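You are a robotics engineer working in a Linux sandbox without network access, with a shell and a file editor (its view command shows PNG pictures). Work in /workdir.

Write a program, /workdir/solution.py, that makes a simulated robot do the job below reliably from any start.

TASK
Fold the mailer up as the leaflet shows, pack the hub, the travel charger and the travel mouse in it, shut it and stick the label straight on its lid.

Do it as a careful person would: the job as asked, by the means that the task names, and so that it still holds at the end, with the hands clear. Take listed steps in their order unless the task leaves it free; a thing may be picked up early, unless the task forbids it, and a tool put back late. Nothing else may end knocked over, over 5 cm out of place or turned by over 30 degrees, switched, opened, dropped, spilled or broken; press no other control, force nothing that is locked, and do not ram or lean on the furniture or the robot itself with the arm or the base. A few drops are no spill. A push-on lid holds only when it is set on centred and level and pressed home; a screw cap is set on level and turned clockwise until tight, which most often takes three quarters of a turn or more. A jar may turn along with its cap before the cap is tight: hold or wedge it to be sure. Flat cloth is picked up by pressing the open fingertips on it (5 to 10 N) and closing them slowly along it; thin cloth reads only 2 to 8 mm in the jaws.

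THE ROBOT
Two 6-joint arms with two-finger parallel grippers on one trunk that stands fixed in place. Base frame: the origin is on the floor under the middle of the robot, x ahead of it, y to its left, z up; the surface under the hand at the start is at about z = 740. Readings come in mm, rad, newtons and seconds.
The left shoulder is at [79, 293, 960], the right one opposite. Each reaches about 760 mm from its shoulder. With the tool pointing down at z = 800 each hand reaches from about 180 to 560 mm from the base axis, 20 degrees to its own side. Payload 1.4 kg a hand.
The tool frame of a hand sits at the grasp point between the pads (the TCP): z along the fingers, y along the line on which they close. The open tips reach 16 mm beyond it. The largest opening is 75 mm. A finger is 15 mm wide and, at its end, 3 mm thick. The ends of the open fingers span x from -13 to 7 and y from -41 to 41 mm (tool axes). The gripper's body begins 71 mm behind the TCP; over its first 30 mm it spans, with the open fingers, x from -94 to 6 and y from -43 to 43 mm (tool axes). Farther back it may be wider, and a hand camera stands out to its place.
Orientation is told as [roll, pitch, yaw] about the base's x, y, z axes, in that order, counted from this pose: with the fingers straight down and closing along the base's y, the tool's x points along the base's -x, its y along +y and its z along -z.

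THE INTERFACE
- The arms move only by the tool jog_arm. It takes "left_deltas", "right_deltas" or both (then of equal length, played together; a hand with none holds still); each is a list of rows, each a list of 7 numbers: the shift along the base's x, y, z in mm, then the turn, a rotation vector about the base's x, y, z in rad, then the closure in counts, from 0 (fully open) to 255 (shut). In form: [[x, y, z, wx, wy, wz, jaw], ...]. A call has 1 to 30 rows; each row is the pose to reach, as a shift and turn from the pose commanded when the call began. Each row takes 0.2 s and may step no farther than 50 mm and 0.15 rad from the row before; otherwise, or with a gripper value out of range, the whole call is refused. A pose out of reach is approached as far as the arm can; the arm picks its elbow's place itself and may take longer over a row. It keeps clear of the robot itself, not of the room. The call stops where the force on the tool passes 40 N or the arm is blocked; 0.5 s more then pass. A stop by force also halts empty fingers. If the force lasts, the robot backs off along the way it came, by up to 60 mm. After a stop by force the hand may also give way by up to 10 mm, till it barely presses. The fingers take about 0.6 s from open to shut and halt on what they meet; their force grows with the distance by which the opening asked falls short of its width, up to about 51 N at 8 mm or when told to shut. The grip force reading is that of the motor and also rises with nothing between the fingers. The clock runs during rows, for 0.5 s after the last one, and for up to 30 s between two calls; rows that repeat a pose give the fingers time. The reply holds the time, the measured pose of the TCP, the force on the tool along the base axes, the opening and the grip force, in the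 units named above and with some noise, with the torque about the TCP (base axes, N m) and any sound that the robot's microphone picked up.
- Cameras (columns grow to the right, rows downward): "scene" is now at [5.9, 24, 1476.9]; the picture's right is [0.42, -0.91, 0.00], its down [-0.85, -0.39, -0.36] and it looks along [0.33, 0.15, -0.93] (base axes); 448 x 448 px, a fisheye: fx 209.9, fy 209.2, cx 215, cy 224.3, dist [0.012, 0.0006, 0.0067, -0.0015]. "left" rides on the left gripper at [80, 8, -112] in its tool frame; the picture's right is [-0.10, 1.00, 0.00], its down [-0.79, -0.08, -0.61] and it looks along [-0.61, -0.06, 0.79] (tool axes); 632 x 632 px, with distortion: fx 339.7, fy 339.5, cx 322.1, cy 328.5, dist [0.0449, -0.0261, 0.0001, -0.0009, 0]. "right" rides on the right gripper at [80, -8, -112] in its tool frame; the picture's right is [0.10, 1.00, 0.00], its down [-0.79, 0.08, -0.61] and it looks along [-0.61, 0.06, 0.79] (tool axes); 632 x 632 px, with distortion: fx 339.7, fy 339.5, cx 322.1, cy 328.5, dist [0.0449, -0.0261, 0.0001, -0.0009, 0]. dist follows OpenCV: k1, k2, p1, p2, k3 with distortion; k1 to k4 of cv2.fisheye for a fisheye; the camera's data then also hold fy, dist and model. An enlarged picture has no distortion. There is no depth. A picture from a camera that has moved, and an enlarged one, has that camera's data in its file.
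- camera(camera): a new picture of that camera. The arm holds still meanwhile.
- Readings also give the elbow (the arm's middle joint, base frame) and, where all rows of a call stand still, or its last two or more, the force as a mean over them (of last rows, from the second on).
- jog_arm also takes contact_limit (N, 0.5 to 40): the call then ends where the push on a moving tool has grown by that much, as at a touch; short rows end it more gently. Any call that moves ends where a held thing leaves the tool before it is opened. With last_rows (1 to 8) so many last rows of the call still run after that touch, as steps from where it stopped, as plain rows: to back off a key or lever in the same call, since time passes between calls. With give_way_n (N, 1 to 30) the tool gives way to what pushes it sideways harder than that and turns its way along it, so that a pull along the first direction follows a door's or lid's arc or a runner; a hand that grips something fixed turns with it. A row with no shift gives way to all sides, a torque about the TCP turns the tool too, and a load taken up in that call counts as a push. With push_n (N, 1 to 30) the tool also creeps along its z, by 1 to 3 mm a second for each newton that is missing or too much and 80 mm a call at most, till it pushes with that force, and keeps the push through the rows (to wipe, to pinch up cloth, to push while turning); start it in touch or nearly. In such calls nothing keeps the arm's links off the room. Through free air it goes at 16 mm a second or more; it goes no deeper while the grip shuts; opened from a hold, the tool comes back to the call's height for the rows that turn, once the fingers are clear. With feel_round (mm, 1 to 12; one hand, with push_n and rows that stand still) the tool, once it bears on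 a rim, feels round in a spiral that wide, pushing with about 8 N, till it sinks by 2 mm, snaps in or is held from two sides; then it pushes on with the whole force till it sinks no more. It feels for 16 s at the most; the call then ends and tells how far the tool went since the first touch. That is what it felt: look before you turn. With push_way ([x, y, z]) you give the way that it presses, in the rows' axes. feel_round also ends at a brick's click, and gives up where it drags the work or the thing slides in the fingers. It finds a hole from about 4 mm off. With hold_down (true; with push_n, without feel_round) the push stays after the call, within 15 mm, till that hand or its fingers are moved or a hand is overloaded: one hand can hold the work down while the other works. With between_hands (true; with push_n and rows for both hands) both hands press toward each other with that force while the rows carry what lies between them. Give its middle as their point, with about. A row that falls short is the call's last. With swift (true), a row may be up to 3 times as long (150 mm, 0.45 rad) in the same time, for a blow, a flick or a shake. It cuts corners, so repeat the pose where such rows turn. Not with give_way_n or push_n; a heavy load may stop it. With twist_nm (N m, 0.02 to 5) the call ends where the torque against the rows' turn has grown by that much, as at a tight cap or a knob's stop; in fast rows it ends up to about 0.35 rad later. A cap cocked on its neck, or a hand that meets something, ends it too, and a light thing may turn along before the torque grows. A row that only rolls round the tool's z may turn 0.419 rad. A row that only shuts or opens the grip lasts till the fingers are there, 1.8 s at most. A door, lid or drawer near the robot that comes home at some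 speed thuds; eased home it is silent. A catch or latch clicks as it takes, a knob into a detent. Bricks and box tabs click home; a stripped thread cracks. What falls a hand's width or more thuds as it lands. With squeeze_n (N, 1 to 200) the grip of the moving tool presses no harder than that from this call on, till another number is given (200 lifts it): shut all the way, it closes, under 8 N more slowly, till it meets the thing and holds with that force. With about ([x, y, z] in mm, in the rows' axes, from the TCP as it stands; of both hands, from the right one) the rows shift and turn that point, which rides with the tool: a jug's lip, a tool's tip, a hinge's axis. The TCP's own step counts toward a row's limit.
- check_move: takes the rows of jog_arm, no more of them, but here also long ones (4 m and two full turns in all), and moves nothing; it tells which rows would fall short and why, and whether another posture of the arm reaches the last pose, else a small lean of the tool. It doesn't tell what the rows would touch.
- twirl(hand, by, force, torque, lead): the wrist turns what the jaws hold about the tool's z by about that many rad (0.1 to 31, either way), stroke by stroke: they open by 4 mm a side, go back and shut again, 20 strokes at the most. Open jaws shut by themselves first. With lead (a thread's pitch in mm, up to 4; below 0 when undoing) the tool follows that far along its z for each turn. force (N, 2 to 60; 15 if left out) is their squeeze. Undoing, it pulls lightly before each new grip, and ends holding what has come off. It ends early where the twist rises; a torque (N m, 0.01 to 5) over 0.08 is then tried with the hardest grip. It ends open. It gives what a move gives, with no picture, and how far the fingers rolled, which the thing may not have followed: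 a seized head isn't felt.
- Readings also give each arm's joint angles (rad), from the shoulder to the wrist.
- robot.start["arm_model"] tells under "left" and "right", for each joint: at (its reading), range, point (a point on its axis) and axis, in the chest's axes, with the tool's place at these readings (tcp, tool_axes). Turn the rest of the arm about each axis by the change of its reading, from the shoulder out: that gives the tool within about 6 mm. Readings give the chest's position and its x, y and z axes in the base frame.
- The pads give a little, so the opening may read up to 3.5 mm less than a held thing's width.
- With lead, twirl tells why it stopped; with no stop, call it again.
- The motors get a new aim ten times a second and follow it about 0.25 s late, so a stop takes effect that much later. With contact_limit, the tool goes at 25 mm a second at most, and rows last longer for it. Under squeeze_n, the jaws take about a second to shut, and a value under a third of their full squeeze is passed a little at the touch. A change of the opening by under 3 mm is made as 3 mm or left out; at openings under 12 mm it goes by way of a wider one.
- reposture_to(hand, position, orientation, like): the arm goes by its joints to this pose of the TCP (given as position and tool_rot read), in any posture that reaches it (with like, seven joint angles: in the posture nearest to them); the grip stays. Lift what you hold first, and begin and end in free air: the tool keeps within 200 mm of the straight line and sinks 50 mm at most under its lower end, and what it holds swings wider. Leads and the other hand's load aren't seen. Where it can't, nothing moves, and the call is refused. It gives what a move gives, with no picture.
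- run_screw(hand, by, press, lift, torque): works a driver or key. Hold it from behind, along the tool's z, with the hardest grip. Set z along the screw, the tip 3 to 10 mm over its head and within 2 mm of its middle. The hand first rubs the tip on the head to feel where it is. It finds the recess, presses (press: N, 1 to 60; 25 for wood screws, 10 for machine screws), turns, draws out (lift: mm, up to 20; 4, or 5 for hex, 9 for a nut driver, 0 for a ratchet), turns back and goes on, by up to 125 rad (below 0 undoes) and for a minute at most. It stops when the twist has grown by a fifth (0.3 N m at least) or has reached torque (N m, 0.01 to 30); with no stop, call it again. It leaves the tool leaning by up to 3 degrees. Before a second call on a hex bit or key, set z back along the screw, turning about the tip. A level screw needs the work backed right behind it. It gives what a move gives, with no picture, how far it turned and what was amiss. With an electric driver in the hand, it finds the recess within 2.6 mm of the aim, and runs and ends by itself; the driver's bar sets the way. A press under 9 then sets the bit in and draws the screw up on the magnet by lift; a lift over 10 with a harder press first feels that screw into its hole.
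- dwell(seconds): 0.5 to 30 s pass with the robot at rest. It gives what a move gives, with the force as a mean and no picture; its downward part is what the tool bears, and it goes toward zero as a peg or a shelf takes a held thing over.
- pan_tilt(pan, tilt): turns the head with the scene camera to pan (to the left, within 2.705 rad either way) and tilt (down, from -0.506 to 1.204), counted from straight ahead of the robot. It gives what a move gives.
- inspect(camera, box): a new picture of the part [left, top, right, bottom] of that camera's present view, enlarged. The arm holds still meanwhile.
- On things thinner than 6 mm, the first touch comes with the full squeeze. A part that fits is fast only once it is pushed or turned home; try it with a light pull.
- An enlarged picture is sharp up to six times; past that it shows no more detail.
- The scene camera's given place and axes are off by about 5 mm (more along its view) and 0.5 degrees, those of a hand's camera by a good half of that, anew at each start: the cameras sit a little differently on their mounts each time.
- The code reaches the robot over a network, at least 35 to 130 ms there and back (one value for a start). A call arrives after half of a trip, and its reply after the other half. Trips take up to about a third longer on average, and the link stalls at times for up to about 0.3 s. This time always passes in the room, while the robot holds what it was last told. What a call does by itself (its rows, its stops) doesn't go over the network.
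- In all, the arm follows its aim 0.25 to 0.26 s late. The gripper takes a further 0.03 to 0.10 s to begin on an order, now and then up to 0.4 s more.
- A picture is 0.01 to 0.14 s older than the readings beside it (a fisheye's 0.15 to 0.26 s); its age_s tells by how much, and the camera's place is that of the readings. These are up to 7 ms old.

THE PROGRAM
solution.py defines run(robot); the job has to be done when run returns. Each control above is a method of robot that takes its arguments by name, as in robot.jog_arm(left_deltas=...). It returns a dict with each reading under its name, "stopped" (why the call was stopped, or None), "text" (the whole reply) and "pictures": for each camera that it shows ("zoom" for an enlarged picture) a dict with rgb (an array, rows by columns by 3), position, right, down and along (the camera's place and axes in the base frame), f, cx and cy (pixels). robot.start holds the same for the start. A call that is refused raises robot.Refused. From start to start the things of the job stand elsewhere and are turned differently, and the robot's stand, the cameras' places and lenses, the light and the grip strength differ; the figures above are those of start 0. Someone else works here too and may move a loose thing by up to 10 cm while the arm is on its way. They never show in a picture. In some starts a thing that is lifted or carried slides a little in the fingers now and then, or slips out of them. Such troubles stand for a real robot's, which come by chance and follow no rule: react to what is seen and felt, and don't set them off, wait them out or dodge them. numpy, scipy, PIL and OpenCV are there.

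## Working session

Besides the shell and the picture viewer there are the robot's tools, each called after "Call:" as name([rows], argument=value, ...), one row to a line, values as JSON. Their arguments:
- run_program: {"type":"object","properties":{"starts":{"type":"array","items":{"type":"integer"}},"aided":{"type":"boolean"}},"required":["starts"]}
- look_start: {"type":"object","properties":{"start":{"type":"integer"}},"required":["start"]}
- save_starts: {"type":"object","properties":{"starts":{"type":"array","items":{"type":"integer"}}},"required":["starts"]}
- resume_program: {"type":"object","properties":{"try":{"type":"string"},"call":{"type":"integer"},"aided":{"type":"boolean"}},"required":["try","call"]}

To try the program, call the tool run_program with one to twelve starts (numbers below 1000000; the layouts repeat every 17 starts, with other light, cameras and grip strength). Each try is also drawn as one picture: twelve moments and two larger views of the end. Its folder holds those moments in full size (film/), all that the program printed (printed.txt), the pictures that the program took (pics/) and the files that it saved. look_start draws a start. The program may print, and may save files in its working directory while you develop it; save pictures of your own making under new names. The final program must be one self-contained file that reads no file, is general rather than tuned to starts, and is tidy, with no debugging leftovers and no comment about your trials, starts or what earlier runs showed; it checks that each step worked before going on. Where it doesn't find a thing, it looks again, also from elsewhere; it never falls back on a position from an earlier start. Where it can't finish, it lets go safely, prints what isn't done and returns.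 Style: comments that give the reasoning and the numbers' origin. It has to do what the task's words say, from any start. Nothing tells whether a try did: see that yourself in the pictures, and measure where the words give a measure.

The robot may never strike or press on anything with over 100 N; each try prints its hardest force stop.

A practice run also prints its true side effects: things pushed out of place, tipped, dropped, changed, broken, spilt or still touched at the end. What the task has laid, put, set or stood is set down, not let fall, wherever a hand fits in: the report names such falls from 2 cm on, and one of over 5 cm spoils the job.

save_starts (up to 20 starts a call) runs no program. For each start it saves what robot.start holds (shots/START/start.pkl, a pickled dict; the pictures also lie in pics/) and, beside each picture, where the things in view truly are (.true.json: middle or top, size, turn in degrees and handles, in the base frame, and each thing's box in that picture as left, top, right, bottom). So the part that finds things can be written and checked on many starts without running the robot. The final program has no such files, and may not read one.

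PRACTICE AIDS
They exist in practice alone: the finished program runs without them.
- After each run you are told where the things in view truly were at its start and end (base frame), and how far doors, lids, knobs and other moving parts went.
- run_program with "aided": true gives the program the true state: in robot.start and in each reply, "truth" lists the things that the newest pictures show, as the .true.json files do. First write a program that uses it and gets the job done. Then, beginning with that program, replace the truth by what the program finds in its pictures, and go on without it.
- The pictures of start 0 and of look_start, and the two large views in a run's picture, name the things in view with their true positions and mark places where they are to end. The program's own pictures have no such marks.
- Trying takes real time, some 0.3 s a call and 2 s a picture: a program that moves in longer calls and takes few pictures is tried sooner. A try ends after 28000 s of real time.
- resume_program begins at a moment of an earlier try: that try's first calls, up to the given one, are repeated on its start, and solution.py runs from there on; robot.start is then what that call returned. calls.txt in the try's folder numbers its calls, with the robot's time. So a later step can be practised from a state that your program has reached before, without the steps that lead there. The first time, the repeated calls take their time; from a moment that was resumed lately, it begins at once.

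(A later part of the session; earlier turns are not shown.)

```bash
cd /workdir; cat src/f_fold.py
```

```text
# ---------------------------------------------------------------- the tray
# A crease takes about 2 N at a panel's edge. Held bent for some seconds, it springs back to 0.6 of
# that bend; so each wall and flap is bent to about 140 degrees in order to stand by itself.
# Places are in the mailer's frame and follow from its measures. The hands' yaws and leans are those
# at which their bodies and cameras clear the panels, the table and each other.

FORWARD = PANELS["front"][2]        # from the lid toward the front wall
WORK_Y = 40.0                       # where a hand works on the front wall: near the holder's line, or the blank turns


def folded(panel, point, folds, flat="floor"):
    """Where the folds put a point of the flat blank while one panel stays on the table."""
    frames = panel_frames(np.eye(4), folds)
    return carry(invert(frames[flat]) @ frames[panel], point)


def hook(edge, way, tilt, depth, lean, opening):
    """The step that puts the outer fingertip a depth past the edge of a panel which stands at a tilt."""
    slant = min(lean, 90 - tilt)        # the pad bears on the edge, or the tip on the face
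    return edge - depth * (way * sin(slant) + UP * cos(slant)), lean, opening


def across(way, tilt, force):
    """A force square to a tilted panel, folding it further."""
    return force * (UP * cos(tilt) - way * sin(tilt))


def rolled(side):
    """The folds of a finished side wall."""
    return {("outer", side): 90, ("rim", side): 80, ("inner", side): 100,
            ("front ear", side): 90, ("back ear", side): 90}


def under_tuck(side, back, lid, inboard=20.0):
    """The step that has a hand's shut fingers under the tuck flap, from its side."""
    # While the flap is low it rides on the fingers' slanting edge, well above their ends.
    below = np.interp(back + lid, [0, 60, 90, 110], [25, 17, 8, 3])
    return (folded("tuck", [242, side * (TUCK_Y - inboard), -below], {"back": back, "lid": lid}),
            mirrored(side, np.interp(back, [50, 110], [-10, 60]), np.interp(back, [80, 140], [50, 30]),
                     np.interp(back, [20, 70], [68, 90])))


class Folder(Packer):
    """Steps 1 to 5 of the leaflet. One hand works while the other holds the mailer."""

    def lead(self, arm, way, axes, steps, speed=70.0, push=(0, 0, 0)):
        """Lead the fingertip that is outermost along a way through steps (place, lean against the way, opening)."""
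        pad = np.array([0, np.sign(axes[:, 1] @ way) / 2, 0])
        poses = [self.spot(place, about(np.cross(UP, way), lean) @ axes, gap * pad) for place, lean, gap in steps]
        return self.move(arm, poses, speed, self.in_room(push), [step[2] for step in steps])

    def stroke(self, arm, steps, speed=100.0, push=(0, 0, 0)):
        """Lead the shut fingers' ends through steps (place, axes)."""
        return self.move(arm, [self.spot(*step) for step in steps], speed, self.in_room(push), 0)

    def has_card(self, arm):
        return 1.2 < arm.gap < 4.5      # the pads give, so card reads 2.1 to 2.7

    def let_go(self, arm, opening=30, away=(0, 0, 55)):
        """Stop pushing, open the jaws, draw the hand away and bring it beside the mailer."""
        here = arm.tip
        self.move(arm, [here] * 3 + [pose(self.in_room(away)) @ here], 120, opening=[arm.opening] + [opening] * 3)
        self.move(arm, [self.beside(arm)], 200)

    # ------------------------------------------------------------ front and back walls

    def lever(self, arm):
        """How far beyond the table's edge the robot's plate lets a fingertip press on the blank, and that pose."""
        # Over an edge that lies right under the plate, the hand reaches in flatter.
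        lean, toward = (np.interp(self.edge, [160, 195], ends) for ends in ((48, 38), (168, 145)))
        axes = mirrored(arm.side, 85, lean, toward)
        joints = arm.posture(pose([self.edge + 20, self.place[1], TABLE_Z], axes))
        for beyond in range(30, 3, -1):
            target = pose([self.edge - beyond, self.place[1] + arm.side * 60, TABLE_Z + CARD], axes)
            joints = arm.solve(target, arm.goal if joints is None else joints)[0]
            if off_plate(arm.asked(joints, np.zeros(3)), 0) > 3:
                break
        return beyond, target

    def prise(self, side):
        """No finger gets under flat card. So tip the blank over the table's edge, put one under its
        raised end, and bend the back crease with that."""
        arm, holder, outward = self.arms[side], self.arms[-side], np.interp(self.place[0], [250, 330], [5, 17])
        axes = mirrored(side, -outward, 52, 90 - outward)

        def under(back, lid=0.0, inboard=25.0):
            # The jaws stay open: on the lower finger's pad the card doesn't slide off sideways.
            place = folded("tuck", [234, side * (TUCK_Y - inboard), -22], {"back": back, "lid": lid})
            return self.spot(place, axes, (0, side * FULL_OPENING / 2, 0))
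        # A tilt of one in four is enough; at one in two the blank slides. A short lever is pressed
        # harder, and the blank then comes to rest against the underside of the hand.
        beyond, lever = self.lever(holder)
        lever = pose(-beyond / 4 * UP) @ lever
        self.stand_by(holder, arm)
        self.hop({holder: (pose([40, 0, 28]) @ lever, 0)}, 45)
        self.move(holder, [pose([5, 0, 6 + beyond / 4]) @ lever], 60)
        self.move(holder, [lever] * 2, 30, [(0, 0, 0), -np.interp(beyond, [8, 25], [18, 1.5]) * UP])
        trace(self, "tipped", holder)
        self.move(arm, [pose(80 * UP) @ under(15, 0, -45), under(15, 0, -20), under(15)], 150, opening=FULL_OPENING)
        trace(self, "under", arm)
        self.move(holder, [lever, pose([10, 0, 15]) @ lever, pose([45, 0, 45]) @ lever], 50)
        toward = np.interp(self.edge, [150, 250], [125, 95])
        self.hold(holder, (22, -side * 40), mirrored(-side, 90, 30, toward), 14, 45)
        self.move(arm, [under(30, 3), under(44, 8)], 120)
        self.rest(2)
        trace(self, "prised", arm)
        self.folds = {"floor": 0, "back": 18, "lid": 6}
        self.survey("back")
        bent, self.folds = self.folds["back"] > 14, {"floor": 4, "back": 14}
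        self.move(arm, [under(28, 2), under(12), under(12, 0, -40)], 120)
        self.unhold(holder)
        self.expect(bent, "the back crease didn't bend")

    def crease_front(self, arm):
        """With the back wall held down the floor stands off the table, and a finger gets under the front wall."""
        axes, down = mirrored(arm.side, 90), hand(0, 22, 0)[:, 2]

        def at(reach, back, front, depth=0.0):
            return folded("front", [-FLOOR_X - reach, arm.side * WORK_Y, depth], {"back": back, "front": front}, "back")
        steps = [(at(WALL + 8, 0, 0) + 70 * UP, 10, 70), (at(WALL + 7, 0, 0) + 5 * UP, 22, 70)]
        self.lead(arm, FORWARD, axes, steps, 120)
        trace(self, "under", arm)
        # Floor and wall rise as one, till they are steep enough for the hand to grip the wall.
        steps = [(at(WALL - max(0, 6 - back / 7), back, 0) + depth * down, 22, opening)
                 for back, depth, opening in [(6, 12, 60), (20, 15, 50), (35, 16, 40), (50, 18, 30), (66, 19, 20)]]
        self.lead(arm, FORWARD, axes, steps, 90)
        self.lead(arm, FORWARD, axes, [(at(38, 66, 0, CARD / 2), 24, 0)] * 3)
        trace(self, "gripped", arm)
        self.expect(self.has_card(arm), "the front wall isn't in the jaws")
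        # The wall stays steep in the jaws while the floor goes back down, so the crease between them bends.
        steps = [(at(38, back, tilt - back, CARD / 2), 90 - tilt, 0)
                 for back, tilt in [(50, 72), (33, 82), (16, 95), (0, 110)]]
        self.lead(arm, FORWARD, axes, steps, 70, np.outer([1, 2, 3, 4], -UP))
        self.folds = {**self.folds, "front": 80}
        # The wrist turns no farther, so the outer finger alone pushes on.
        steps = [(at(reach, 0, front), lean, opening) for reach, front, lean, opening in [
            (39, 110, -20, 10), (41, 112, -18, 24), (43, 122, -12, 24), (43, 132, -10, 24), (43, 142, -10, 24)]]
        self.lead(arm, FORWARD, axes, steps, 40, [(3, 0, -3), (5, 0, -2.5), (5, 0, -3), (4.5, 0, -4), (4.5, 0, -8)])
        # It must rest at 85 degrees or more, or its ears keep the side walls from latching. Beyond 136 degrees
        # they bear on the flat side walls, which takes this much force, counted from where the finger truly is.
        for push in [(6, 0, -14), (8, 0, -21), (8, 0, -24)]:
            self.move(arm, [pose(-self.lag(arm) * UP) @ arm.aim], 40, self.in_room(push))
            trace(self, "over", arm)
        self.rest(9)
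        self.lead(arm, FORWARD, axes, [(at(42, 5, 110), 5, 40), (at(35, 10, 60), 18, 75)])
        trace(self, "free", arm)

    def hold_side(self, arm):
        """Hold the blank down by the end of a side wall, out of the way of the back wall's ear."""
        self.hold(arm, (10, arm.side * 195), mirrored(arm.side, 60, 38, 90), height=30)

    def raise_lid(self, arm):
        """Bend the back crease further by lifting the floor, then put the floor down: the lid now hangs in the air."""
        holder, axes, y = self.arms[-arm.side], mirrored(arm.side, 90), arm.side * WORK_Y

        def floor(back, depth, lean):
            return hook(folded("floor", [-FLOOR_X, y, 0], {"back": back}, "back"), FORWARD, back, depth, lean, 75)

        def wall(back, front, depth=CARD / 2):
            return folded("front", [-FLOOR_X - 35, y, depth], {"back": back, "front": front}, "back")
        steps = [((-72, y, 90), 10, 75), ((-72, y, 50), 18, 75), ((-68.5, y, 4), 20, 75)]
        self.lead(arm, FORWARD, axes, steps, 110)
        angles = (10, 25, 40, 55, 68)
        self.lead(arm, FORWARD, axes, [floor(back, 14, 20) for back in angles], 100,
                  [across(FORWARD, back, 1.5) for back in angles])
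        self.rest(4)
        trace(self, "cranked", arm)
        self.lead(arm, FORWARD, axes, [floor(30, 10, 15), (wall(30, 75, -25), -12, 60)], 100)
        self.lead(arm, FORWARD, axes, [(wall(30, 74), -14, 0)] * 3)
        trace(self, "gripped", arm)
        self.expect(self.has_card(arm), "the front wall isn't in the jaws")
        aside = self.spot([60, holder.side * 190, 90], mirrored(holder.side, 60, 25, 90))
        self.move(holder, [holder.tip, pose(25 * UP) @ holder.tip, aside], 150)
        self.lead(arm, FORWARD, axes, [(wall(15, 80), -5, 0), (wall(0, 85), 5, 0)], 40, [(0, 0, 0), -3 * UP])
        self.folds = {"front": 85, "back": 22}
        self.hold_side(holder)
        self.lead(arm, FORWARD, axes, [(wall(0, 85, -15), 5, 30), (wall(0, 85, -15) + 60 * UP, 5, 30)], 120)
        trace(self, "lid up", arm)

    def crease_back(self, arm):
        """Sweep the lid's end up and over. The back crease has the longest lever, so it is the one that gives."""
        def steps(*angles):
            return [under_tuck(arm.side, *pair) for pair in angles]
        beside, axes = under_tuck(arm.side, 14, 0, -22)
        self.stroke(arm, [((0, arm.side * 150, 150), mirrored(arm.side, 20, 30, 70)),
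                          (beside + [-10, arm.side * 25, 80], axes), (beside, axes), *steps((14, 0))], 170)
        self.stroke(arm, steps((30, 3), (45, 8), (60, 12), (75, 15), (90, 16)), 150)
        self.stroke(arm, steps((107, 17), (124, 18), (139, 18)), 130, across(-FORWARD, 140, 1.2))
        self.rest(8)
        trace(self, "back over", arm)
        self.folds = {"front": 85, "back": 82, "lid": 6}
        self.stroke(arm, steps((120, 14), (100, 9), (80, 3), (68, 0), (68, 0, -50)), 170)

    def raise_walls(self, side):
        """Step 2 of the leaflet, or what is left of it, with the hand of one side at work."""
        arm, holder = self.arms[side], self.arms[-side]
        self.stand_by(holder, arm)
        if "floor" in self.folds or not self.folds:     # the blank still rests on its lid
            self.hold(holder, (95, -side * 42), mirrored(-side, 60, 48, 110), height=50)
            if "front" not in self.folds:
                self.crease_front(arm)
            self.raise_lid(arm)
        else:
            self.hold_side(holder)
        self.crease_back(arm)
        self.unhold(holder)
        self.stand_by(arm, holder)
        self.survey("lid")
        self.expect(self.folds["lid"] > -15, "the back wall doesn't stand")

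    # ------------------------------------------------------------ holding the mailer by a wall

    def take_along(self, arm, grip, goal):
        """Slide the mailer to a place by the wall that a hand grips, and press it on the table there."""
        for last in (False, False, True):
            self.move(arm, [grip], 80, -10 * UP)        # the table's friction then holds against 5 N
            self.survey("lid")
            start, held, way = self.place, invert(self.box) @ grip, shift(self.place, goal)
            if last or np.all(abs(way) < [6, 6, 3]):
                break
            self.place = start + way
            if way[1] * arm.side < -10:                 # the other hand makes room for the wing that comes toward it
                self.stand_by(self.arms[-arm.side])
            self.move(arm, [on_table(*(start + share * way)) @ held for share in np.linspace(0, 1, 5)], 80)
            grip = arm.aim
        self.expect(np.linalg.norm(self.lag(arm)[:2]) < 11, "something holds the mailer back")

    def back_grip(self, side, angle):
        return self.spot(folded("back", [FLOOR_X + 41, side * 78, CARD / 2], {"back": angle}),
                         about([0, 1, 0], 90 - angle) @ mirrored(side, -90, 46, 90))

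    def grip_back(self, arm, goal):
        """Take the back wall from the hand's own end, past its ear and the lid's wing, and bring it to a place."""
        target = self.back_grip(arm.side, 81)
        near = pose(self.in_room([5, 0, 0])) @ target
        beside = pose(self.in_room([0, arm.side * 100, 20])) @ near
        self.move(arm, [pose(40 * UP) @ beside, beside, near], 170, opening=66)
        self.settle(arm)
        self.move(arm, [target] * 4, 80, opening=[36, 0, 0, 0])
        self.expect(self.has_card(arm), "the back wall isn't in the jaws")
        self.take_along(arm, self.back_grip(arm.side, 87), goal)
        trace(self, "back gripped", arm)

    def grip_front(self, arm, goal):
        """Take the front wall from above, near the hand's own end, and bring it to a place."""
        target = self.spot([-FLOOR_X, arm.side * 60, 43], mirrored(arm.side, 90, 52, 90))
        self.hop({arm: (pose(35 * UP) @ target, 36)}, 90)
        self.move(arm, [target] * 4, 80, opening=[36, 0, 0, 0])
        self.expect(self.has_card(arm), "the front wall isn't in the jaws")
        self.take_along(arm, target, goal)
        trace(self, "front gripped", arm)

    # ------------------------------------------------------------ ears and side walls

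    def fold_ear(self, arm, wall):
        """Step 3 of the leaflet: sweep an ear into the tray with the shut fingers."""
        side, sign = arm.side, PANELS[wall][2][0]
        ear, axes = (wall + " ear", side), mirrored(side, -70, 33, 60)

        def step(angle, reach=40.0):
            return folded(ear, [sign * (FLOOR_X + 20), side * (EAR_Y + reach), -4], {wall: 86, ear: angle}), axes
        first = step(-35, 45)[0]        # bending the wall has pushed its ears backward
        outside = first + [0, side * 35, 0]
        self.stroke(arm, [(outside + 70 * UP, axes), (outside + 5 * UP, axes), (first, axes)], 170)
        angles = np.array([0, 30, 60, 90, 115, 142])
        pushes = 1.8 * np.c_[-sign * cos(angles), -side * sin(angles), 0 * angles]
        self.stroke(arm, [step(angle) for angle in angles], 70, pushes)
        self.rest(6)
        trace(self, "ear over", arm)
        through = np.linalg.norm(self.lag(arm)) < 12        # the crease alone holds the finger back by 7 mm at most
        self.stroke(arm, [step(100), step(55), (step(55)[0] + [0, side * 30, 70], axes)], 150)
        self.expect(through, f"a {wall} ear doesn't fold in")

    def right_front(self, arm):
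        """Folding an ear leaves the front wall leaning out: push it upright again."""
        side, axes = arm.side, mirrored(arm.side, 0, 25, 60)
        steps = [((-88, side * 70, 100), axes), ((-88, side * 70, 45), axes), ((-59, side * 70, 45), axes)]
        self.stroke(arm, steps[:1], 150)
        self.stroke(arm, steps[1:], 70, [(0, 0, 0), (2, 0, 0)])
        self.rest(3)
        trace(self, "righted", arm)
        self.stroke(arm, steps[1::-1], 100)

    def raise_side(self, arm, lifted):
        """Step 4: the holder goes to a lifted pose, so that the shut fingers get under the side wall, and raise it."""
        side, holder = arm.side, self.arms[-arm.side]
        out, held, axes = PANELS["outer", side][2], holder.aim, hand(0, 20)

        def at(y, z):
            return (-12, side * y, z), -44, 0

        def behind(outer):
            give = min(outer / 3, 10)   # of each of the two creases nearer to the finger
            folds = {("outer", side): outer, ("rim", side): give, ("inner", side): give}
            end = folded(("inner", side), [-12, side * SIDE_END, 0], folds)
            return hook(end, out, outer + 2 * give, 18, 30, 0)[0] + 2 * out, -44, 0
        self.lead(arm, -out, axes, [at(246, 100), at(246, 20)], 170)
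        self.move(holder, [pose(lifted[:3, 3], about(self.box[:3, 0], side * 5) @ lifted[:3, :3])], 60)
        trace(self, "lifted")
        self.lead(arm, -out, axes, [at(240, 5), at(212, 6), behind(20)], 80)
        self.move(holder, [held, held], 60, [(0, 0, 0), -10 * UP])
        self.lead(arm, -out, axes, [behind(outer) for outer in (35, 50, 65, 80)], 100)
        trace(self, "raised")

    def lies_flat(self, side):
        return self.folds.get(("outer", side), 0) < 40

    def stands(self, side):
        """Whether a side wall was last seen upright by itself; one that hasn't latched springs back to 70 degrees."""
        return self.folds.get(("outer", side), 0) > 86

    def roll_side(self, arm):
        """Step 5: roll the inner leaf over the ears with the upper finger, while the lower one backs the outer wall."""
        side, axes = arm.side, hand(0, 25)
        out = PANELS["outer", side][2]

        def face(tilt):
            folds = {("outer", side): 90, ("rim", side): tilt / 2 - 45, ("inner", side): tilt / 2 - 45}
            return folded(("inner", side), [-8, side * 207, -1], folds)
        # For each tilt of the leaf, the lean and the opening that keep the lower finger on the outer wall.
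        steps = [(120, 44, 40), (140, 43, 60), (160, 40, 60), (185, 30, 56), (210, 14, 48), (228, 0, 40),
                 (238, -12, 38)]
        if not self.lies_flat(side):    # a wall that has sprung open again is met from the outside
            steps = steps[2:]
            self.lead(arm, -out, axes, [(face(160) + 45 * out + height * UP, -40, 60) for height in (50, 0)], 150)
        # This is how it stands if it is let go before it has latched.
        self.folds = {**self.folds, **rolled(side), ("outer", side): 70, ("rim", side): 60, ("inner", side): 60}
        self.lead(arm, -out, axes, [(face(tilt), -lean, opening) for tilt, lean, opening in steps], 80,
                  [across(out, tilt, 2.5) * [1, tilt < 180, 1] for tilt, _, _ in steps])
        trace(self, "roll", arm)

    def latch_side(self, arm, stood):
        """Squeeze the double wall shut and press it down, ever harder, till both its tabs click into the floor.

        If it already stood by itself, they may be in and stay silent."""
        side, axes = arm.side, hand(0, 25)
        out = PANELS["outer", side][2]

        def squeeze(y, z, lean, tight):
            # The inner fingertip is at y and z. The outer pad is that much within the wall's outer upper edge.
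            return (-8, side * y, z), lean, (FLOOR_Y + CARD / 2 - y) * cos(lean) + (WALL + 1 - z) * sin(lean) - tight
        # The hand leans so that its inner tip is ahead at the leaf's foot, where the tabs are.
        heard = self.lead(arm, -out, axes, [squeeze(75, 25, 24, 0)], 70)
        heard += self.lead(arm, -out, axes, [squeeze(85, 31, 22, 1), squeeze(93, 34, 18, 1)], 25)
        for tight, force in ((4, 7), (6, 10), (9, 14)):
            heard += self.lead(arm, -out, axes, [squeeze(96, 34, 18, tight)] * 3, 25)
            trace(self, "squeezed", arm)
            heard += self.lead(arm, -out, axes, [squeeze(96, 28, 35, tight)] * 2, 40, -force * UP)
            trace(self, "down", arm)
            if heard.count("click") >= 2:
                break
            heard += self.lead(arm, -out, axes, [squeeze(93, 28, 35, -3)] * 2 + [squeeze(93, 34, 18, -2)], 60)
        self.lead(arm, -out, axes, [squeeze(84, 31, 30, -8)] * 2 + [((-8, side * 80, 70), 10, 45)], 100)
        trace(self, "pressed", arm)
        self.expect(stood or heard.count("click") >= 2, "the side wall's tabs didn't click")
        self.let_go(arm, 45)

    def first_side(self, side, goal):
        """The lid's weight still pulls the back wall over, so it is that wall which the other hand holds upright."""
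        arm, holder, stood = self.arms[side], self.arms[-side], self.stands(side)
        self.grip_back(holder, goal)
        if self.lies_flat(side):
            self.fold_ear(arm, "front")
            self.fold_ear(arm, "back")
            self.right_front(arm)
            self.raise_side(arm, pose(self.in_room([0, -side * 9, 18])) @ self.back_grip(-side, 72))
        else:
            self.right_front(arm)
        self.roll_side(arm)
        self.latch_side(arm, stood)
        self.let_go(holder, 60, (5, -side * 100, 40))
        self.folds = {**self.folds, "front": 88, "back": 87, **rolled(side)}
        self.survey("lid")

    def second_side(self, side, goal):
        """The first side keeps both walls upright now. The holder leaves before the wrists would meet."""
        arm, holder, stood = self.arms[side], self.arms[-side], self.stands(side)
        self.grip_front(holder, goal)
        if self.lies_flat(side):
            self.fold_ear(arm, "front")
            self.fold_ear(arm, "back")
            self.raise_side(arm, pose(14 * UP) @ holder.aim)
        self.roll_side(arm)
        self.let_go(holder)
        self.latch_side(arm, stood)
        self.folds = {**self.folds, "front": 90, "back": 89, **rolled(side)}
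        self.survey("lid")
```

```bash
cd /workdir; cat src/e_move.py src/i_job.py
```

```text
# ---------------------------------------------------------------- moving the mailer about

MIDDLE = np.array([[45.0, 0.0]])    # of the smallest circle round the flat blank
# Where a fingertip may press to drag the blank; the first 16 stay low when its back crease is bent.
DRAG_POINTS = np.array([(x, side * y) for x, y in [
    (30, 185), (-30, 185), (30, 130), (-30, 130), (-85, 122), (-85, 40), (0, 60), (85, 122), (180, 110), (245, 55),
    (170, 30)] for side in SIDES])
# What the mailer is dragged by: points, their height, the hands' twists off the line from their shoulders, and their
# least lean. On the shut box the hands are so near each other that they lean apart, or the wrists would meet.
Handle = namedtuple("Handle", "points top twists lean")
FLAT_BLANK = Handle(DRAG_POINTS, CARD, (30, 65), 0)
BENT_BLANK = Handle(DRAG_POINTS[:16], CARD, (30, 65), 0)
SHUT_BOX = Handle(np.array([(0, 80), (0, -80)]), LID_Z, (-35,), 15)
# Lines along a hand's edges, in its own frame: x from and to, y with shut fingers, z, and the share
# of the opening that adds to y. Fingers first, then their rail, the motors and the camera.
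HAND_POINTS = np.array([(x, side * y, z, side * share) for side in SIDES for x0, x1, y, z, share in [
    (-5, 6, 3, 0, 0.5), (-30, 6, 10, -26, 0.5), (-52, 6, 19, -47, 0.5), (-93, 6, 24, -66, 0.5),
    (-93, 6, 24, -82, 0.5), (-82, -3, 43, -82, 0), (-82, -3, 43, -102, 0), (-82, -3, 15, -102, 0),
    (-92, -14, 24, -135, 0), (-78, -10, 28, -168, 0), (-78, -10, 28, -200, 0), (-78, -10, 28, -235, 0),
    (72, 102, 20, -124, 0), (72, 102, 20, -154, 0)] for x in np.linspace(x0, x1, 2 + (x1 - x0) // 25)])
WALLS_SHAPE = np.array(rectangle(-65, 75, -223, 223), float)    # what the mailer covers with two walls up
BOX_SHAPE = np.array(rectangle(-60, 85, -140, 140), float)      # and with all four
USUAL_PLACE = np.array([355.0, -10.0, 0.0])     # of the mailer: both hands have the most play round it
OVERHANG = 18.0                     # of the floor at the table's edge, to tip the blank; it would fall at 110
NEAREST = 203.0                     # at about 197 the flat blank's front edge meets the robot's column
STATIONS = np.mgrid[325:426:10, -150:131:10, -25:11:5].reshape(3, -1).T.astype(float)    # what both can reach
# A place for a step, with its cost and the points through which the hands then pass.
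Choice = namedtuple("Choice", "cost place points")


def hand_points(tip, opening):
    return carry(tip, HAND_POINTS[:, :3] + opening * np.outer(HAND_POINTS[:, 3], [0, 1, 0]))


def off_plate(tcp, opening):
    """How far a hand keeps from the plate that carries the arms. The robot judges that by the pose it reads."""
    x, _, z = hand_points(tcp @ TIP, opening).T
    return np.max([x - 158, z - 855, 790 - z], 0).min()


def distances(taken):
    """For each cell of the map how far it is from the cells taken; negative within them."""
    outside, inside = (cv2.distanceTransform(np.uint8(part), cv2.DIST_L2, 5) for part in (taken == 0, taken > 0))
    return CELL * np.minimum(outside - inside, 500)


def hindrance(arm, target, opening, heights):
    """How many points of a hand would meet something at a pose; infinite if the arm can't take it."""
    joints, points = arm.posture(target), hand_points(target, opening)
    if joints is None or arm.leeway(joints) < 0.04 or off_plate(arm.chain(joints)[0], opening) < 12:
        return np.inf
    return np.sum(points[:, 2] - TABLE_Z < heights[cells(points)] - 1)


class Mover(Bench):
    """Moving the hands round the mailer, choosing places for it and dragging it there."""

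    def in_room(self, vectors):
        """Shifts or forces that are given along the mailer's axes, along the robot's."""
        return np.asarray(vectors, float) @ self.box[:3, :3].T

    def spot(self, place, axes, point=(0, 0, 0)):
        """The pose of a hand that has a point of its own at a place; place and axes in the mailer's frame."""
        return self.box @ pose(np.asarray(place, float) - axes @ point, axes)

    def lag(self, arm):
        """What a hand lacks to its aim, in the mailer's frame."""
        return (arm.aim - arm.tip)[:3, 3] @ self.box[:3, :3]

    def travel(self, targets):
        """Swing hands {arm: (pose, opening)} through the air to poses that are high over the table."""
        self.rise(*targets)
        postures = {arm: arm.posture(target) for arm, (target, _) in targets.items()}
        if any(joints is None for joints in postures.values()):
            raise Stuck("a place is out of reach")
        self.play({arm: arm.swing(joints, targets[arm][1]) for arm, joints in postures.items()})

    def stand_by(self, *arms):
        """Beside the mailer the hands hide little of it, and can turn any way."""
        self.travel({arm: (self.beside(arm), arm.opening) for arm in arms})

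    def beside(self, arm):
        return pose([max(self.place[0] - 45, 300), self.place[1] + arm.side * 210, TABLE_Z + 110],
                    mirrored(arm.side, 0, 25, 90))

    def hop(self, targets, height=70.0):
        """Bring hands {arm: (pose, opening)} to poses by way of a height over the table."""
        plans = {}
        for arm, (target, opening) in targets.items():
            ends = [pose([0, 0, max(0, TABLE_Z + height - end[2, 3])]) @ end for end in (arm.aim, target)]
            plans[arm] = arm.along([*ends, target], 180, opening=[arm.opening, opening, opening])
        self.play(plans)
        self.settle(*targets)

    def hold(self, arm, place, axes, force=22.0, height=70.0):
        """Pin the card to the table under the shut fingers, so that friction holds it against half that force."""
        target = self.spot([*place, CARD], axes)
        self.hop({arm: (pose(20 * UP) @ target, 0)}, height)
        self.move(arm, [target, target], 40, [(0, 0, 0), -force * UP])

    def unhold(self, *arms):
        self.play({arm: arm.along([arm.tip, pose(30 * UP) @ arm.tip], 80) for arm in arms})

    def withdraw(self):
        """Let go of whatever the hands touch, draw them out the way that their fingers point, and park them."""
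        for arm in self.arms.values():
            with suppress(Stuck):
                if arm.opening == 0 and arm.gap > 20:       # goods are set down first
                    self.move(arm, [pose((TABLE_Z + 4 - arm.tip[2, 3]) * UP) @ arm.tip], 25, contact_limit=8)
            with suppress(Stuck):
                self.move(arm, [arm.tip] * 3, opening=min(arm.gap + 14, FULL_OPENING), squeeze_n=200)
                self.move(arm, [arm.aim @ pose([0, 0, -50])])
        self.park(*self.arms.values())

    def insist(self, step, tries=4):
        """Do a step; where it goes wrong, let go, see how the mailer lies, and begin it again."""
        for _ in range(tries - 1):
            try:
                return step()
            except Stuck as trouble:
                print(f"Trying again, as {trouble}.")
                trace(self, "trouble", trouble, *self.arms.values())
            with suppress(Stuck):
                self.withdraw()
                if self.ground is not None:
                    self.locate()
        return step()

    def rehearse(self, step, place):
        """Go through step(job) in the mind, with the mailer at a place.

        Returns a cost for coming near a joint's limit or the robot's plate, the points that the
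        hands pass, and the moments {side: (joints, push, opening)} of the whole step."""
        twin, moves, moments = copy.copy(self), [], []
        twin.place, twin.arms = np.array(place), {side: copy.copy(arm) for side, arm in self.arms.items()}
        for arm in twin.arms.values():
            arm.give = 0.0              # that is kept for when the mailer lies a little off the place

        def play(plans, **_):
            for i in range(max(len(plan) for plan in plans.values())):
                for arm in (arm for arm in plans if i < len(plans[arm])):
                    moves.append((arm, *plans[arm][i]))
                    arm.joints, arm.push, arm.opening = plans[arm][i]
                    arm.goal = arm.joints
                moments.append({side: (arm.goal, arm.push, arm.opening) for side, arm in twin.arms.items()})
            return "heard: click, click"
        twin.play = play
        twin.settle = twin.rest = twin.survey = twin.expect = twin.sight = lambda *_: True
        twin.slip = lambda *_: None
        try:
            twin.stand_by(*twin.arms.values())
            del moves[:], moments[:-1]
            step(twin)
        except Stuck:
            return np.inf, None, None
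        leeway = min(arm.leeway(joints) for arm, joints, _, _ in moves)
        plate = min(off_plate(arm.asked(joints, push), opening) for arm, joints, push, opening in moves)
        points = np.concatenate([hand_points(arm.tip_at(joints), opening) for arm, joints, _, opening in moves])
        return 3000 * max(0, 0.05 - leeway) + 3 * max(0, 14 - plate) ** 2, points, moments

    def clashes(self, moments):
        """In how many of the moments the robot would hold one arm off the other. Only it knows that, so it is asked."""
        steps = [{arm: (pose([0, -4 * side, 0]) @ arm.asked(*moment[side][:2]), moment[side][2])    # 8 mm to spare
                  for side, arm in self.arms.items()} for moment in moments[::2]]
        close, count = [step for step in steps if apart(*(to for to, _ in step.values()))[0] < 260], 0
        for i in range(0, len(close), 20):
            rows = {arm.name + "_deltas": [arm.row(*step[arm]) for step in steps[:1] + close[i:i + 20]]
                    for arm in self.arms.values()}
            short = re.search(r"row ([\d, ]+)\(.*other arm", self.robot.check_move(**rows)["text"])
            count += 2 * len(short[1].split(",")) if short else 0
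        return count

    def station(self, step, shape, before, places=STATIONS):
        """Choose where the mailer, which covers a shape, is to lie for a step."""
        # Costs count as mm off the usual place. Having to move the mailer at all counts 50.
        cost = np.linalg.norm((places - USUAL_PLACE) * [1.5, 1, 3], axis=1)
        cost += 50 * np.any(places != before, 1)
        cost += 1e4 * (placed(places, PANELS["floor"][3])[..., 0].min(1) < self.edge - OVERHANG - 1)
        for first in places[np.argsort(cost)]:
            if (points := self.rehearse(step, first)[1]) is not None:
                break
        else:
            return Choice(np.inf, before, None)
        # The hands take the same room round the mailer wherever it lies. They are to keep 14 mm off other things.
        points = np.unique(6 * np.round(carry(invert(on_table(*first)), points) / 6), axis=0)
        points = np.r_[points, edge_points(shape, 25)[0]]
        for height in (LOW, TALL):
            room, low = distances(self.heights >= height), points[points[:, 2] < height]
            cost += [12 * max(0, 14 - room[cells(placed(place, low))].min()) for place in places]
        best, guess = Choice(np.inf, before, None), np.zeros(len(places))
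        for _ in range(200):
            i = np.argmin(cost + guess)
            if cost[i] + guess[i] >= best.cost:
                break
            lack, points, moments = self.rehearse(step, places[i])
            if cost[i] + lack < best.cost and (count := self.clashes(moments)):
                lack += 60 + 5 * count
            best = min(best, Choice(cost[i] + lack, places[i], points), key=lambda choice: choice.cost)
            # Places near a poor one are likely to be poor too.
            guess = np.maximum(guess, min(lack, 200) * np.exp(-np.sum(((places - places[i]) / [15, 25, 8]) ** 2, 1)))
            guess[i] = np.inf
        return best

    def expect(self, worked, trouble):
        if not worked:
            raise Stuck(trouble)

    def route(self, start, goal):
        """Places, one drag apart, by which the flat blank gets to a goal without touching what has to stay."""
        room, turned = distances(self.heights), shift(start, goal)[2]
        rim = edge_points(OUTLINE, 40)[0][:, :2] - MIDDLE
        ends = placed([start, goal], MIDDLE)[:, 0]
        # A way leads by one stop, and the blank turns before it, at it or after it.
        stops = grid(np.arange(self.edge + 130, 500, 20), np.arange(-200, 201, 20), 0).reshape(-1, 3)[:, :2]
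        ways = [np.c_[[ends[0], stop, stop, ends[1]], start[2] + turned * np.array([0, *shares, 1])]
                for stop in [ends[1], *stops] for shares in ((1, 1), (0.5, 0.5), (0, 0), (0, 1), (0.25, 0.75))]

        def cost(way):
            gaps = room[cells(placed(np.linspace(way[:-1], way[1:], 10), rim))].min(-1)
            lengths = np.linalg.norm(np.diff(way, axis=0) * [1, 1, 3], axis=1)
            return lengths @ (1 + np.mean(np.maximum(0, 25 - gaps) ** 2, 0) / 40) + 30 * np.count_nonzero(lengths > 1)
        way, places = min(ways, key=cost), []
        for a, b in zip(way, way[1:]):
            count = int(np.ceil(max(abs(b - a) / [200, 200, 40]) - 0.02))
            places += [np.r_[placed(a + (b - a) * (i + 1) / count, -MIDDLE)[0], a[2] + (b - a)[2] * (i + 1) / count]
                       for i in range(count)]
        return places

    def drag_way(self, arm, tracks, handle, other):
        """The poses of a hand along the track farthest out on its side that it can follow, clear of the other's way."""
        heights = self.heights_but()
        for track in sorted(tracks, key=lambda track: -min(arm.side * track[:, 1])):
            out = track - arm.points[0, :2]
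            # Beyond 400 mm from its shoulder a hand has to lean outward; nearer, that would fold the arm up.
            leans = np.interp(np.linalg.norm(out, axis=1), [380, 620], [handle.lean, 45])
            for twist in handle.twists if track[:, 0].min() > self.edge + 12 else ():
                # Leant fingers stand on a corner, 6 mm from their middle.
                way = [pose([*point, TABLE_Z + handle.top + 6 * sin(lean)],
                            hand(bearing(out[3]) - arm.side * twist, lean, bearing(out[3])))
                       for point, lean in zip(track, leans)]
                tried = [way[0], way[3], way[5], pose(100 * UP) @ way[0], pose(30 * UP) @ way[5]]
                if (all(cdist(hand_points(a, 0), hand_points(b, 0)).min() > 35 for a, b in zip(way, other))
                        and not any(hindrance(arm, at, 0, heights) for at in tried)):
                    return way
        raise Stuck("the mailer is out of reach")

    def drag(self, goal, handle):
        """Drag the mailer to a place under two fingertips, which press on two of the handle's points."""
        tracks = placed(np.linspace(self.place, self.place + shift(self.place, goal), 6), handle.points)
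        # A fingertip creeps over the card by 2 mm and a sixth of its way, so it starts that much behind.
        tracks += (tracks - tracks.mean(0)) * (0.17 + 2 / (np.linalg.norm(tracks[5] - tracks[0], axis=1)[:, None] + 1))
        ways, way = {}, []
        for arm in self.arms.values():
            ways[arm] = way = self.drag_way(arm, tracks.swapaxes(0, 1), handle, way)
        self.travel({arm: (pose(100 * UP) @ way[0], 0) for arm, way in ways.items()})
        self.hop({arm: (pose(25 * UP) @ way[0], 0) for arm, way in ways.items()})
        self.play({arm: arm.along(way[:1] * 2, 50, [(0, 0, 0), -8 * UP]) for arm, way in ways.items()})
        # The push is right only at the height where the card stopped the finger.
        slips = {arm: arm.tip[:3, 3] - way[0][:3, 3] for arm, way in ways.items()}
        ways = {arm: pose(slips[arm] * UP) @ way for arm, way in ways.items()}
        # The table's friction takes 3 N; what the soft arms still lag is then made up.
        pulls = {arm: 3 * unit(np.diff(way, axis=0)[:, :3, 3]) - 8 * UP for arm, way in ways.items()}
        with suppress(Stuck):           # a drag that ends early is seen by the caller's look
            self.play({arm: arm.along(way[1:], 80, pulls[arm]) for arm, way in ways.items()})
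            for _ in range(4):
                lags = {arm: (way[-1][:3, 3] + slips[arm] - arm.tip[:3, 3]) * [1, 1, 0] for arm, way in ways.items()}
                if max(map(np.linalg.norm, lags.values())) < 2 or "out of reach" in self.play(
                        {arm: arm.along([pose(lag) @ arm.aim], 40, arm.push) for arm, lag in lags.items()}):
                    break
        self.unhold(*ways)
        self.place = np.array(goal, float)
        self.park(*ways)

    def slide(self, goal, near_enough):
        """Bring the blank to a place, looking after each drag where it has got to."""
        places = self.route(self.place, goal)
        for _ in range(len(places) + 6):
            if len(places) <= 1 and np.all(abs(shift(self.place, goal)) < near_enough):
                return
            self.drag(places.pop(0) if places else goal, BENT_BLANK if self.folds else FLAT_BLANK)
            if self.locate() > 40:
                places = self.route(self.place, goal)
            trace(self, "dragged", self.place, goal)
        raise Stuck("the blank doesn't slide to its place")
# ---------------------------------------------------------------- the job

# Where the mailer lies for each part of the work.
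Stations = namedtuple("Stations", "opening walls first_side second_side rest")


class Job(Labeller):
    """The steps in their order."""

    def __init__(self, robot):
        super().__init__(robot)
        self.stations = None
        self.prise_side = None          # the hand that opens the blank
        self.wall_side = None           # the hand that raises the front and back walls
        self.first = None               # the side wall that is folded first

    def look_round(self):
        self.gauge()
        trace(self, "gauged")
        self.measure_edge()
        self.chart()

    def plan(self):
        """Choose a place for each step, and the hands that work in it. Returns the points that the hands pass."""
        # Each step is planned with the grip by which the mailer is then taken to the next one's place.
        def walls(side, first):
            return lambda job: (job.raise_walls(side), job.grip_back(job.arms[-first], job.place))

        def first_side(first):
            return lambda job: (job.first_side(first, job.place), job.grip_front(job.arms[first], job.place))

        def second_side(job):
            job.second_side(-self.first, job.place)
            job.grip_front(job.arms[RIGHT], job.place)

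        def lid(job):
            job.fold_flaps(job.place)
            job.tuck_in()
        brink = np.array([(max(self.edge + FLOOR_X - OVERHANG, NEAREST), y, 0) for y in range(-150, 131, 10)])
        ways = {side: self.station(lambda job: job.prise(side), OUTLINE, self.place, brink) for side in (RIGHT, LEFT)}
        # Under the plate, each mm more of lever that a hand can get counts much.
        self.prise_side = min(ways, key=lambda side: ways[side].cost - 40 * self.lever(self.arms[-side])[0])
        choices = [ways[self.prise_side]]
        ways = {(side, first): self.station(walls(side, first), OUTLINE, choices[0].place)
                for side in SIDES for first in SIDES}
        sides = {first: min((RIGHT, LEFT), key=lambda side: ways[side, first].cost) for first in SIDES}
        then = {first: self.station(first_side(first), WALLS_SHAPE, ways[sides[first], first].place) for first in SIDES}
        self.first = min(SIDES, key=lambda first: ways[sides[first], first].cost + then[first].cost)
        self.wall_side = sides[self.first]
        choices += [ways[self.wall_side, self.first], then[self.first]]
        for step in (second_side, lid):
            choices.append(self.station(step, BOX_SHAPE, choices[-1].place))
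        trace(self, "note", self.wall_side, self.first, *((np.round(c.cost), c.place) for c in choices))
        self.expect(all(choice.cost < np.inf for choice in choices), "there is no room to fold the mailer")
        self.stations = Stations(*(choice.place for choice in choices))
        return np.vstack([choice.points for choice in choices])

    def make_room(self):
        """Put aside the goods that lie where the hands or the mailer will pass."""
        points, needed = self.plan(), np.zeros_like(patch(OUTLINE))
        needed[cells(points[points[:, 2] < TABLE_Z + GOODS_HEIGHT + 15])] = 1
        flat = [self.place, *self.route(self.place, self.stations.opening), self.stations.walls]
        for way, shape in ((flat, OUTLINE), (self.stations[1:], WALLS_SHAPE)):
            for start, goal in zip(way, way[1:]):
                for place in np.linspace(start, start + shift(start, goal), 8):
                    needed |= patch(placed(place, shape))
        for name in GOODS[::-1]:
            self.set_aside(name, cv2.dilate(needed, disc(16)))
        self.park(*self.arms.values())
        self.find_blank()

    def open_blank(self):
        """Give the back crease a first bend, so that pressing on one half of the blank lifts the other."""
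        self.slide(self.stations.opening, [6, 12, 3])
        self.prise(self.prise_side)
        self.park(*self.arms.values())
        self.locate()

    def stand_walls(self):
        if "front" not in self.folds:
            self.slide(self.stations.walls, [8, 10, 3])
        self.raise_walls(self.wall_side)

    def bring_to_rest(self):
        """Move the tray to where it is packed and shut, while it is still light."""
        if np.any(abs(shift(self.place, self.stations.rest)) > [12, 20, 5]):
            self.grip_front(self.arms[RIGHT], self.stations.rest)
            self.let_go(self.arms[RIGHT])

    def steps(self):
        return [
            ("finding the things", self.look_round),
            ("making room", self.make_room),
            ("opening the blank", self.open_blank),
            ("the front and back walls", self.stand_walls),
            ("the first side wall", lambda: self.first_side(self.first, self.stations.first_side)),
            ("the second side wall", lambda: self.second_side(-self.first, self.stations.second_side)),
            ("moving the tray", self.bring_to_rest),
            *((f"packing the {name}", lambda name=name: self.pack(name)) for name in GOODS),
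            ("the lid's flaps", lambda: self.fold_flaps(self.stations.rest)),
            ("shutting the lid", lambda: self.shut(self.stations.rest)),
            ("the label", self.stick_label)]


def run(robot):
    job = Job(robot)
    steps = job.steps()
    for done, (_, step) in enumerate(steps):
        try:
            job.insist(step)
        except (Stuck, robot.Refused) as trouble:
            with suppress(Stuck, robot.Refused):
                job.withdraw()
            print(f"Stopped, as {trouble}. Not done: {', '.join(name for name, _ in steps[done:])}.")
            return
    print("The mailer is folded, packed, shut and labelled.")
```

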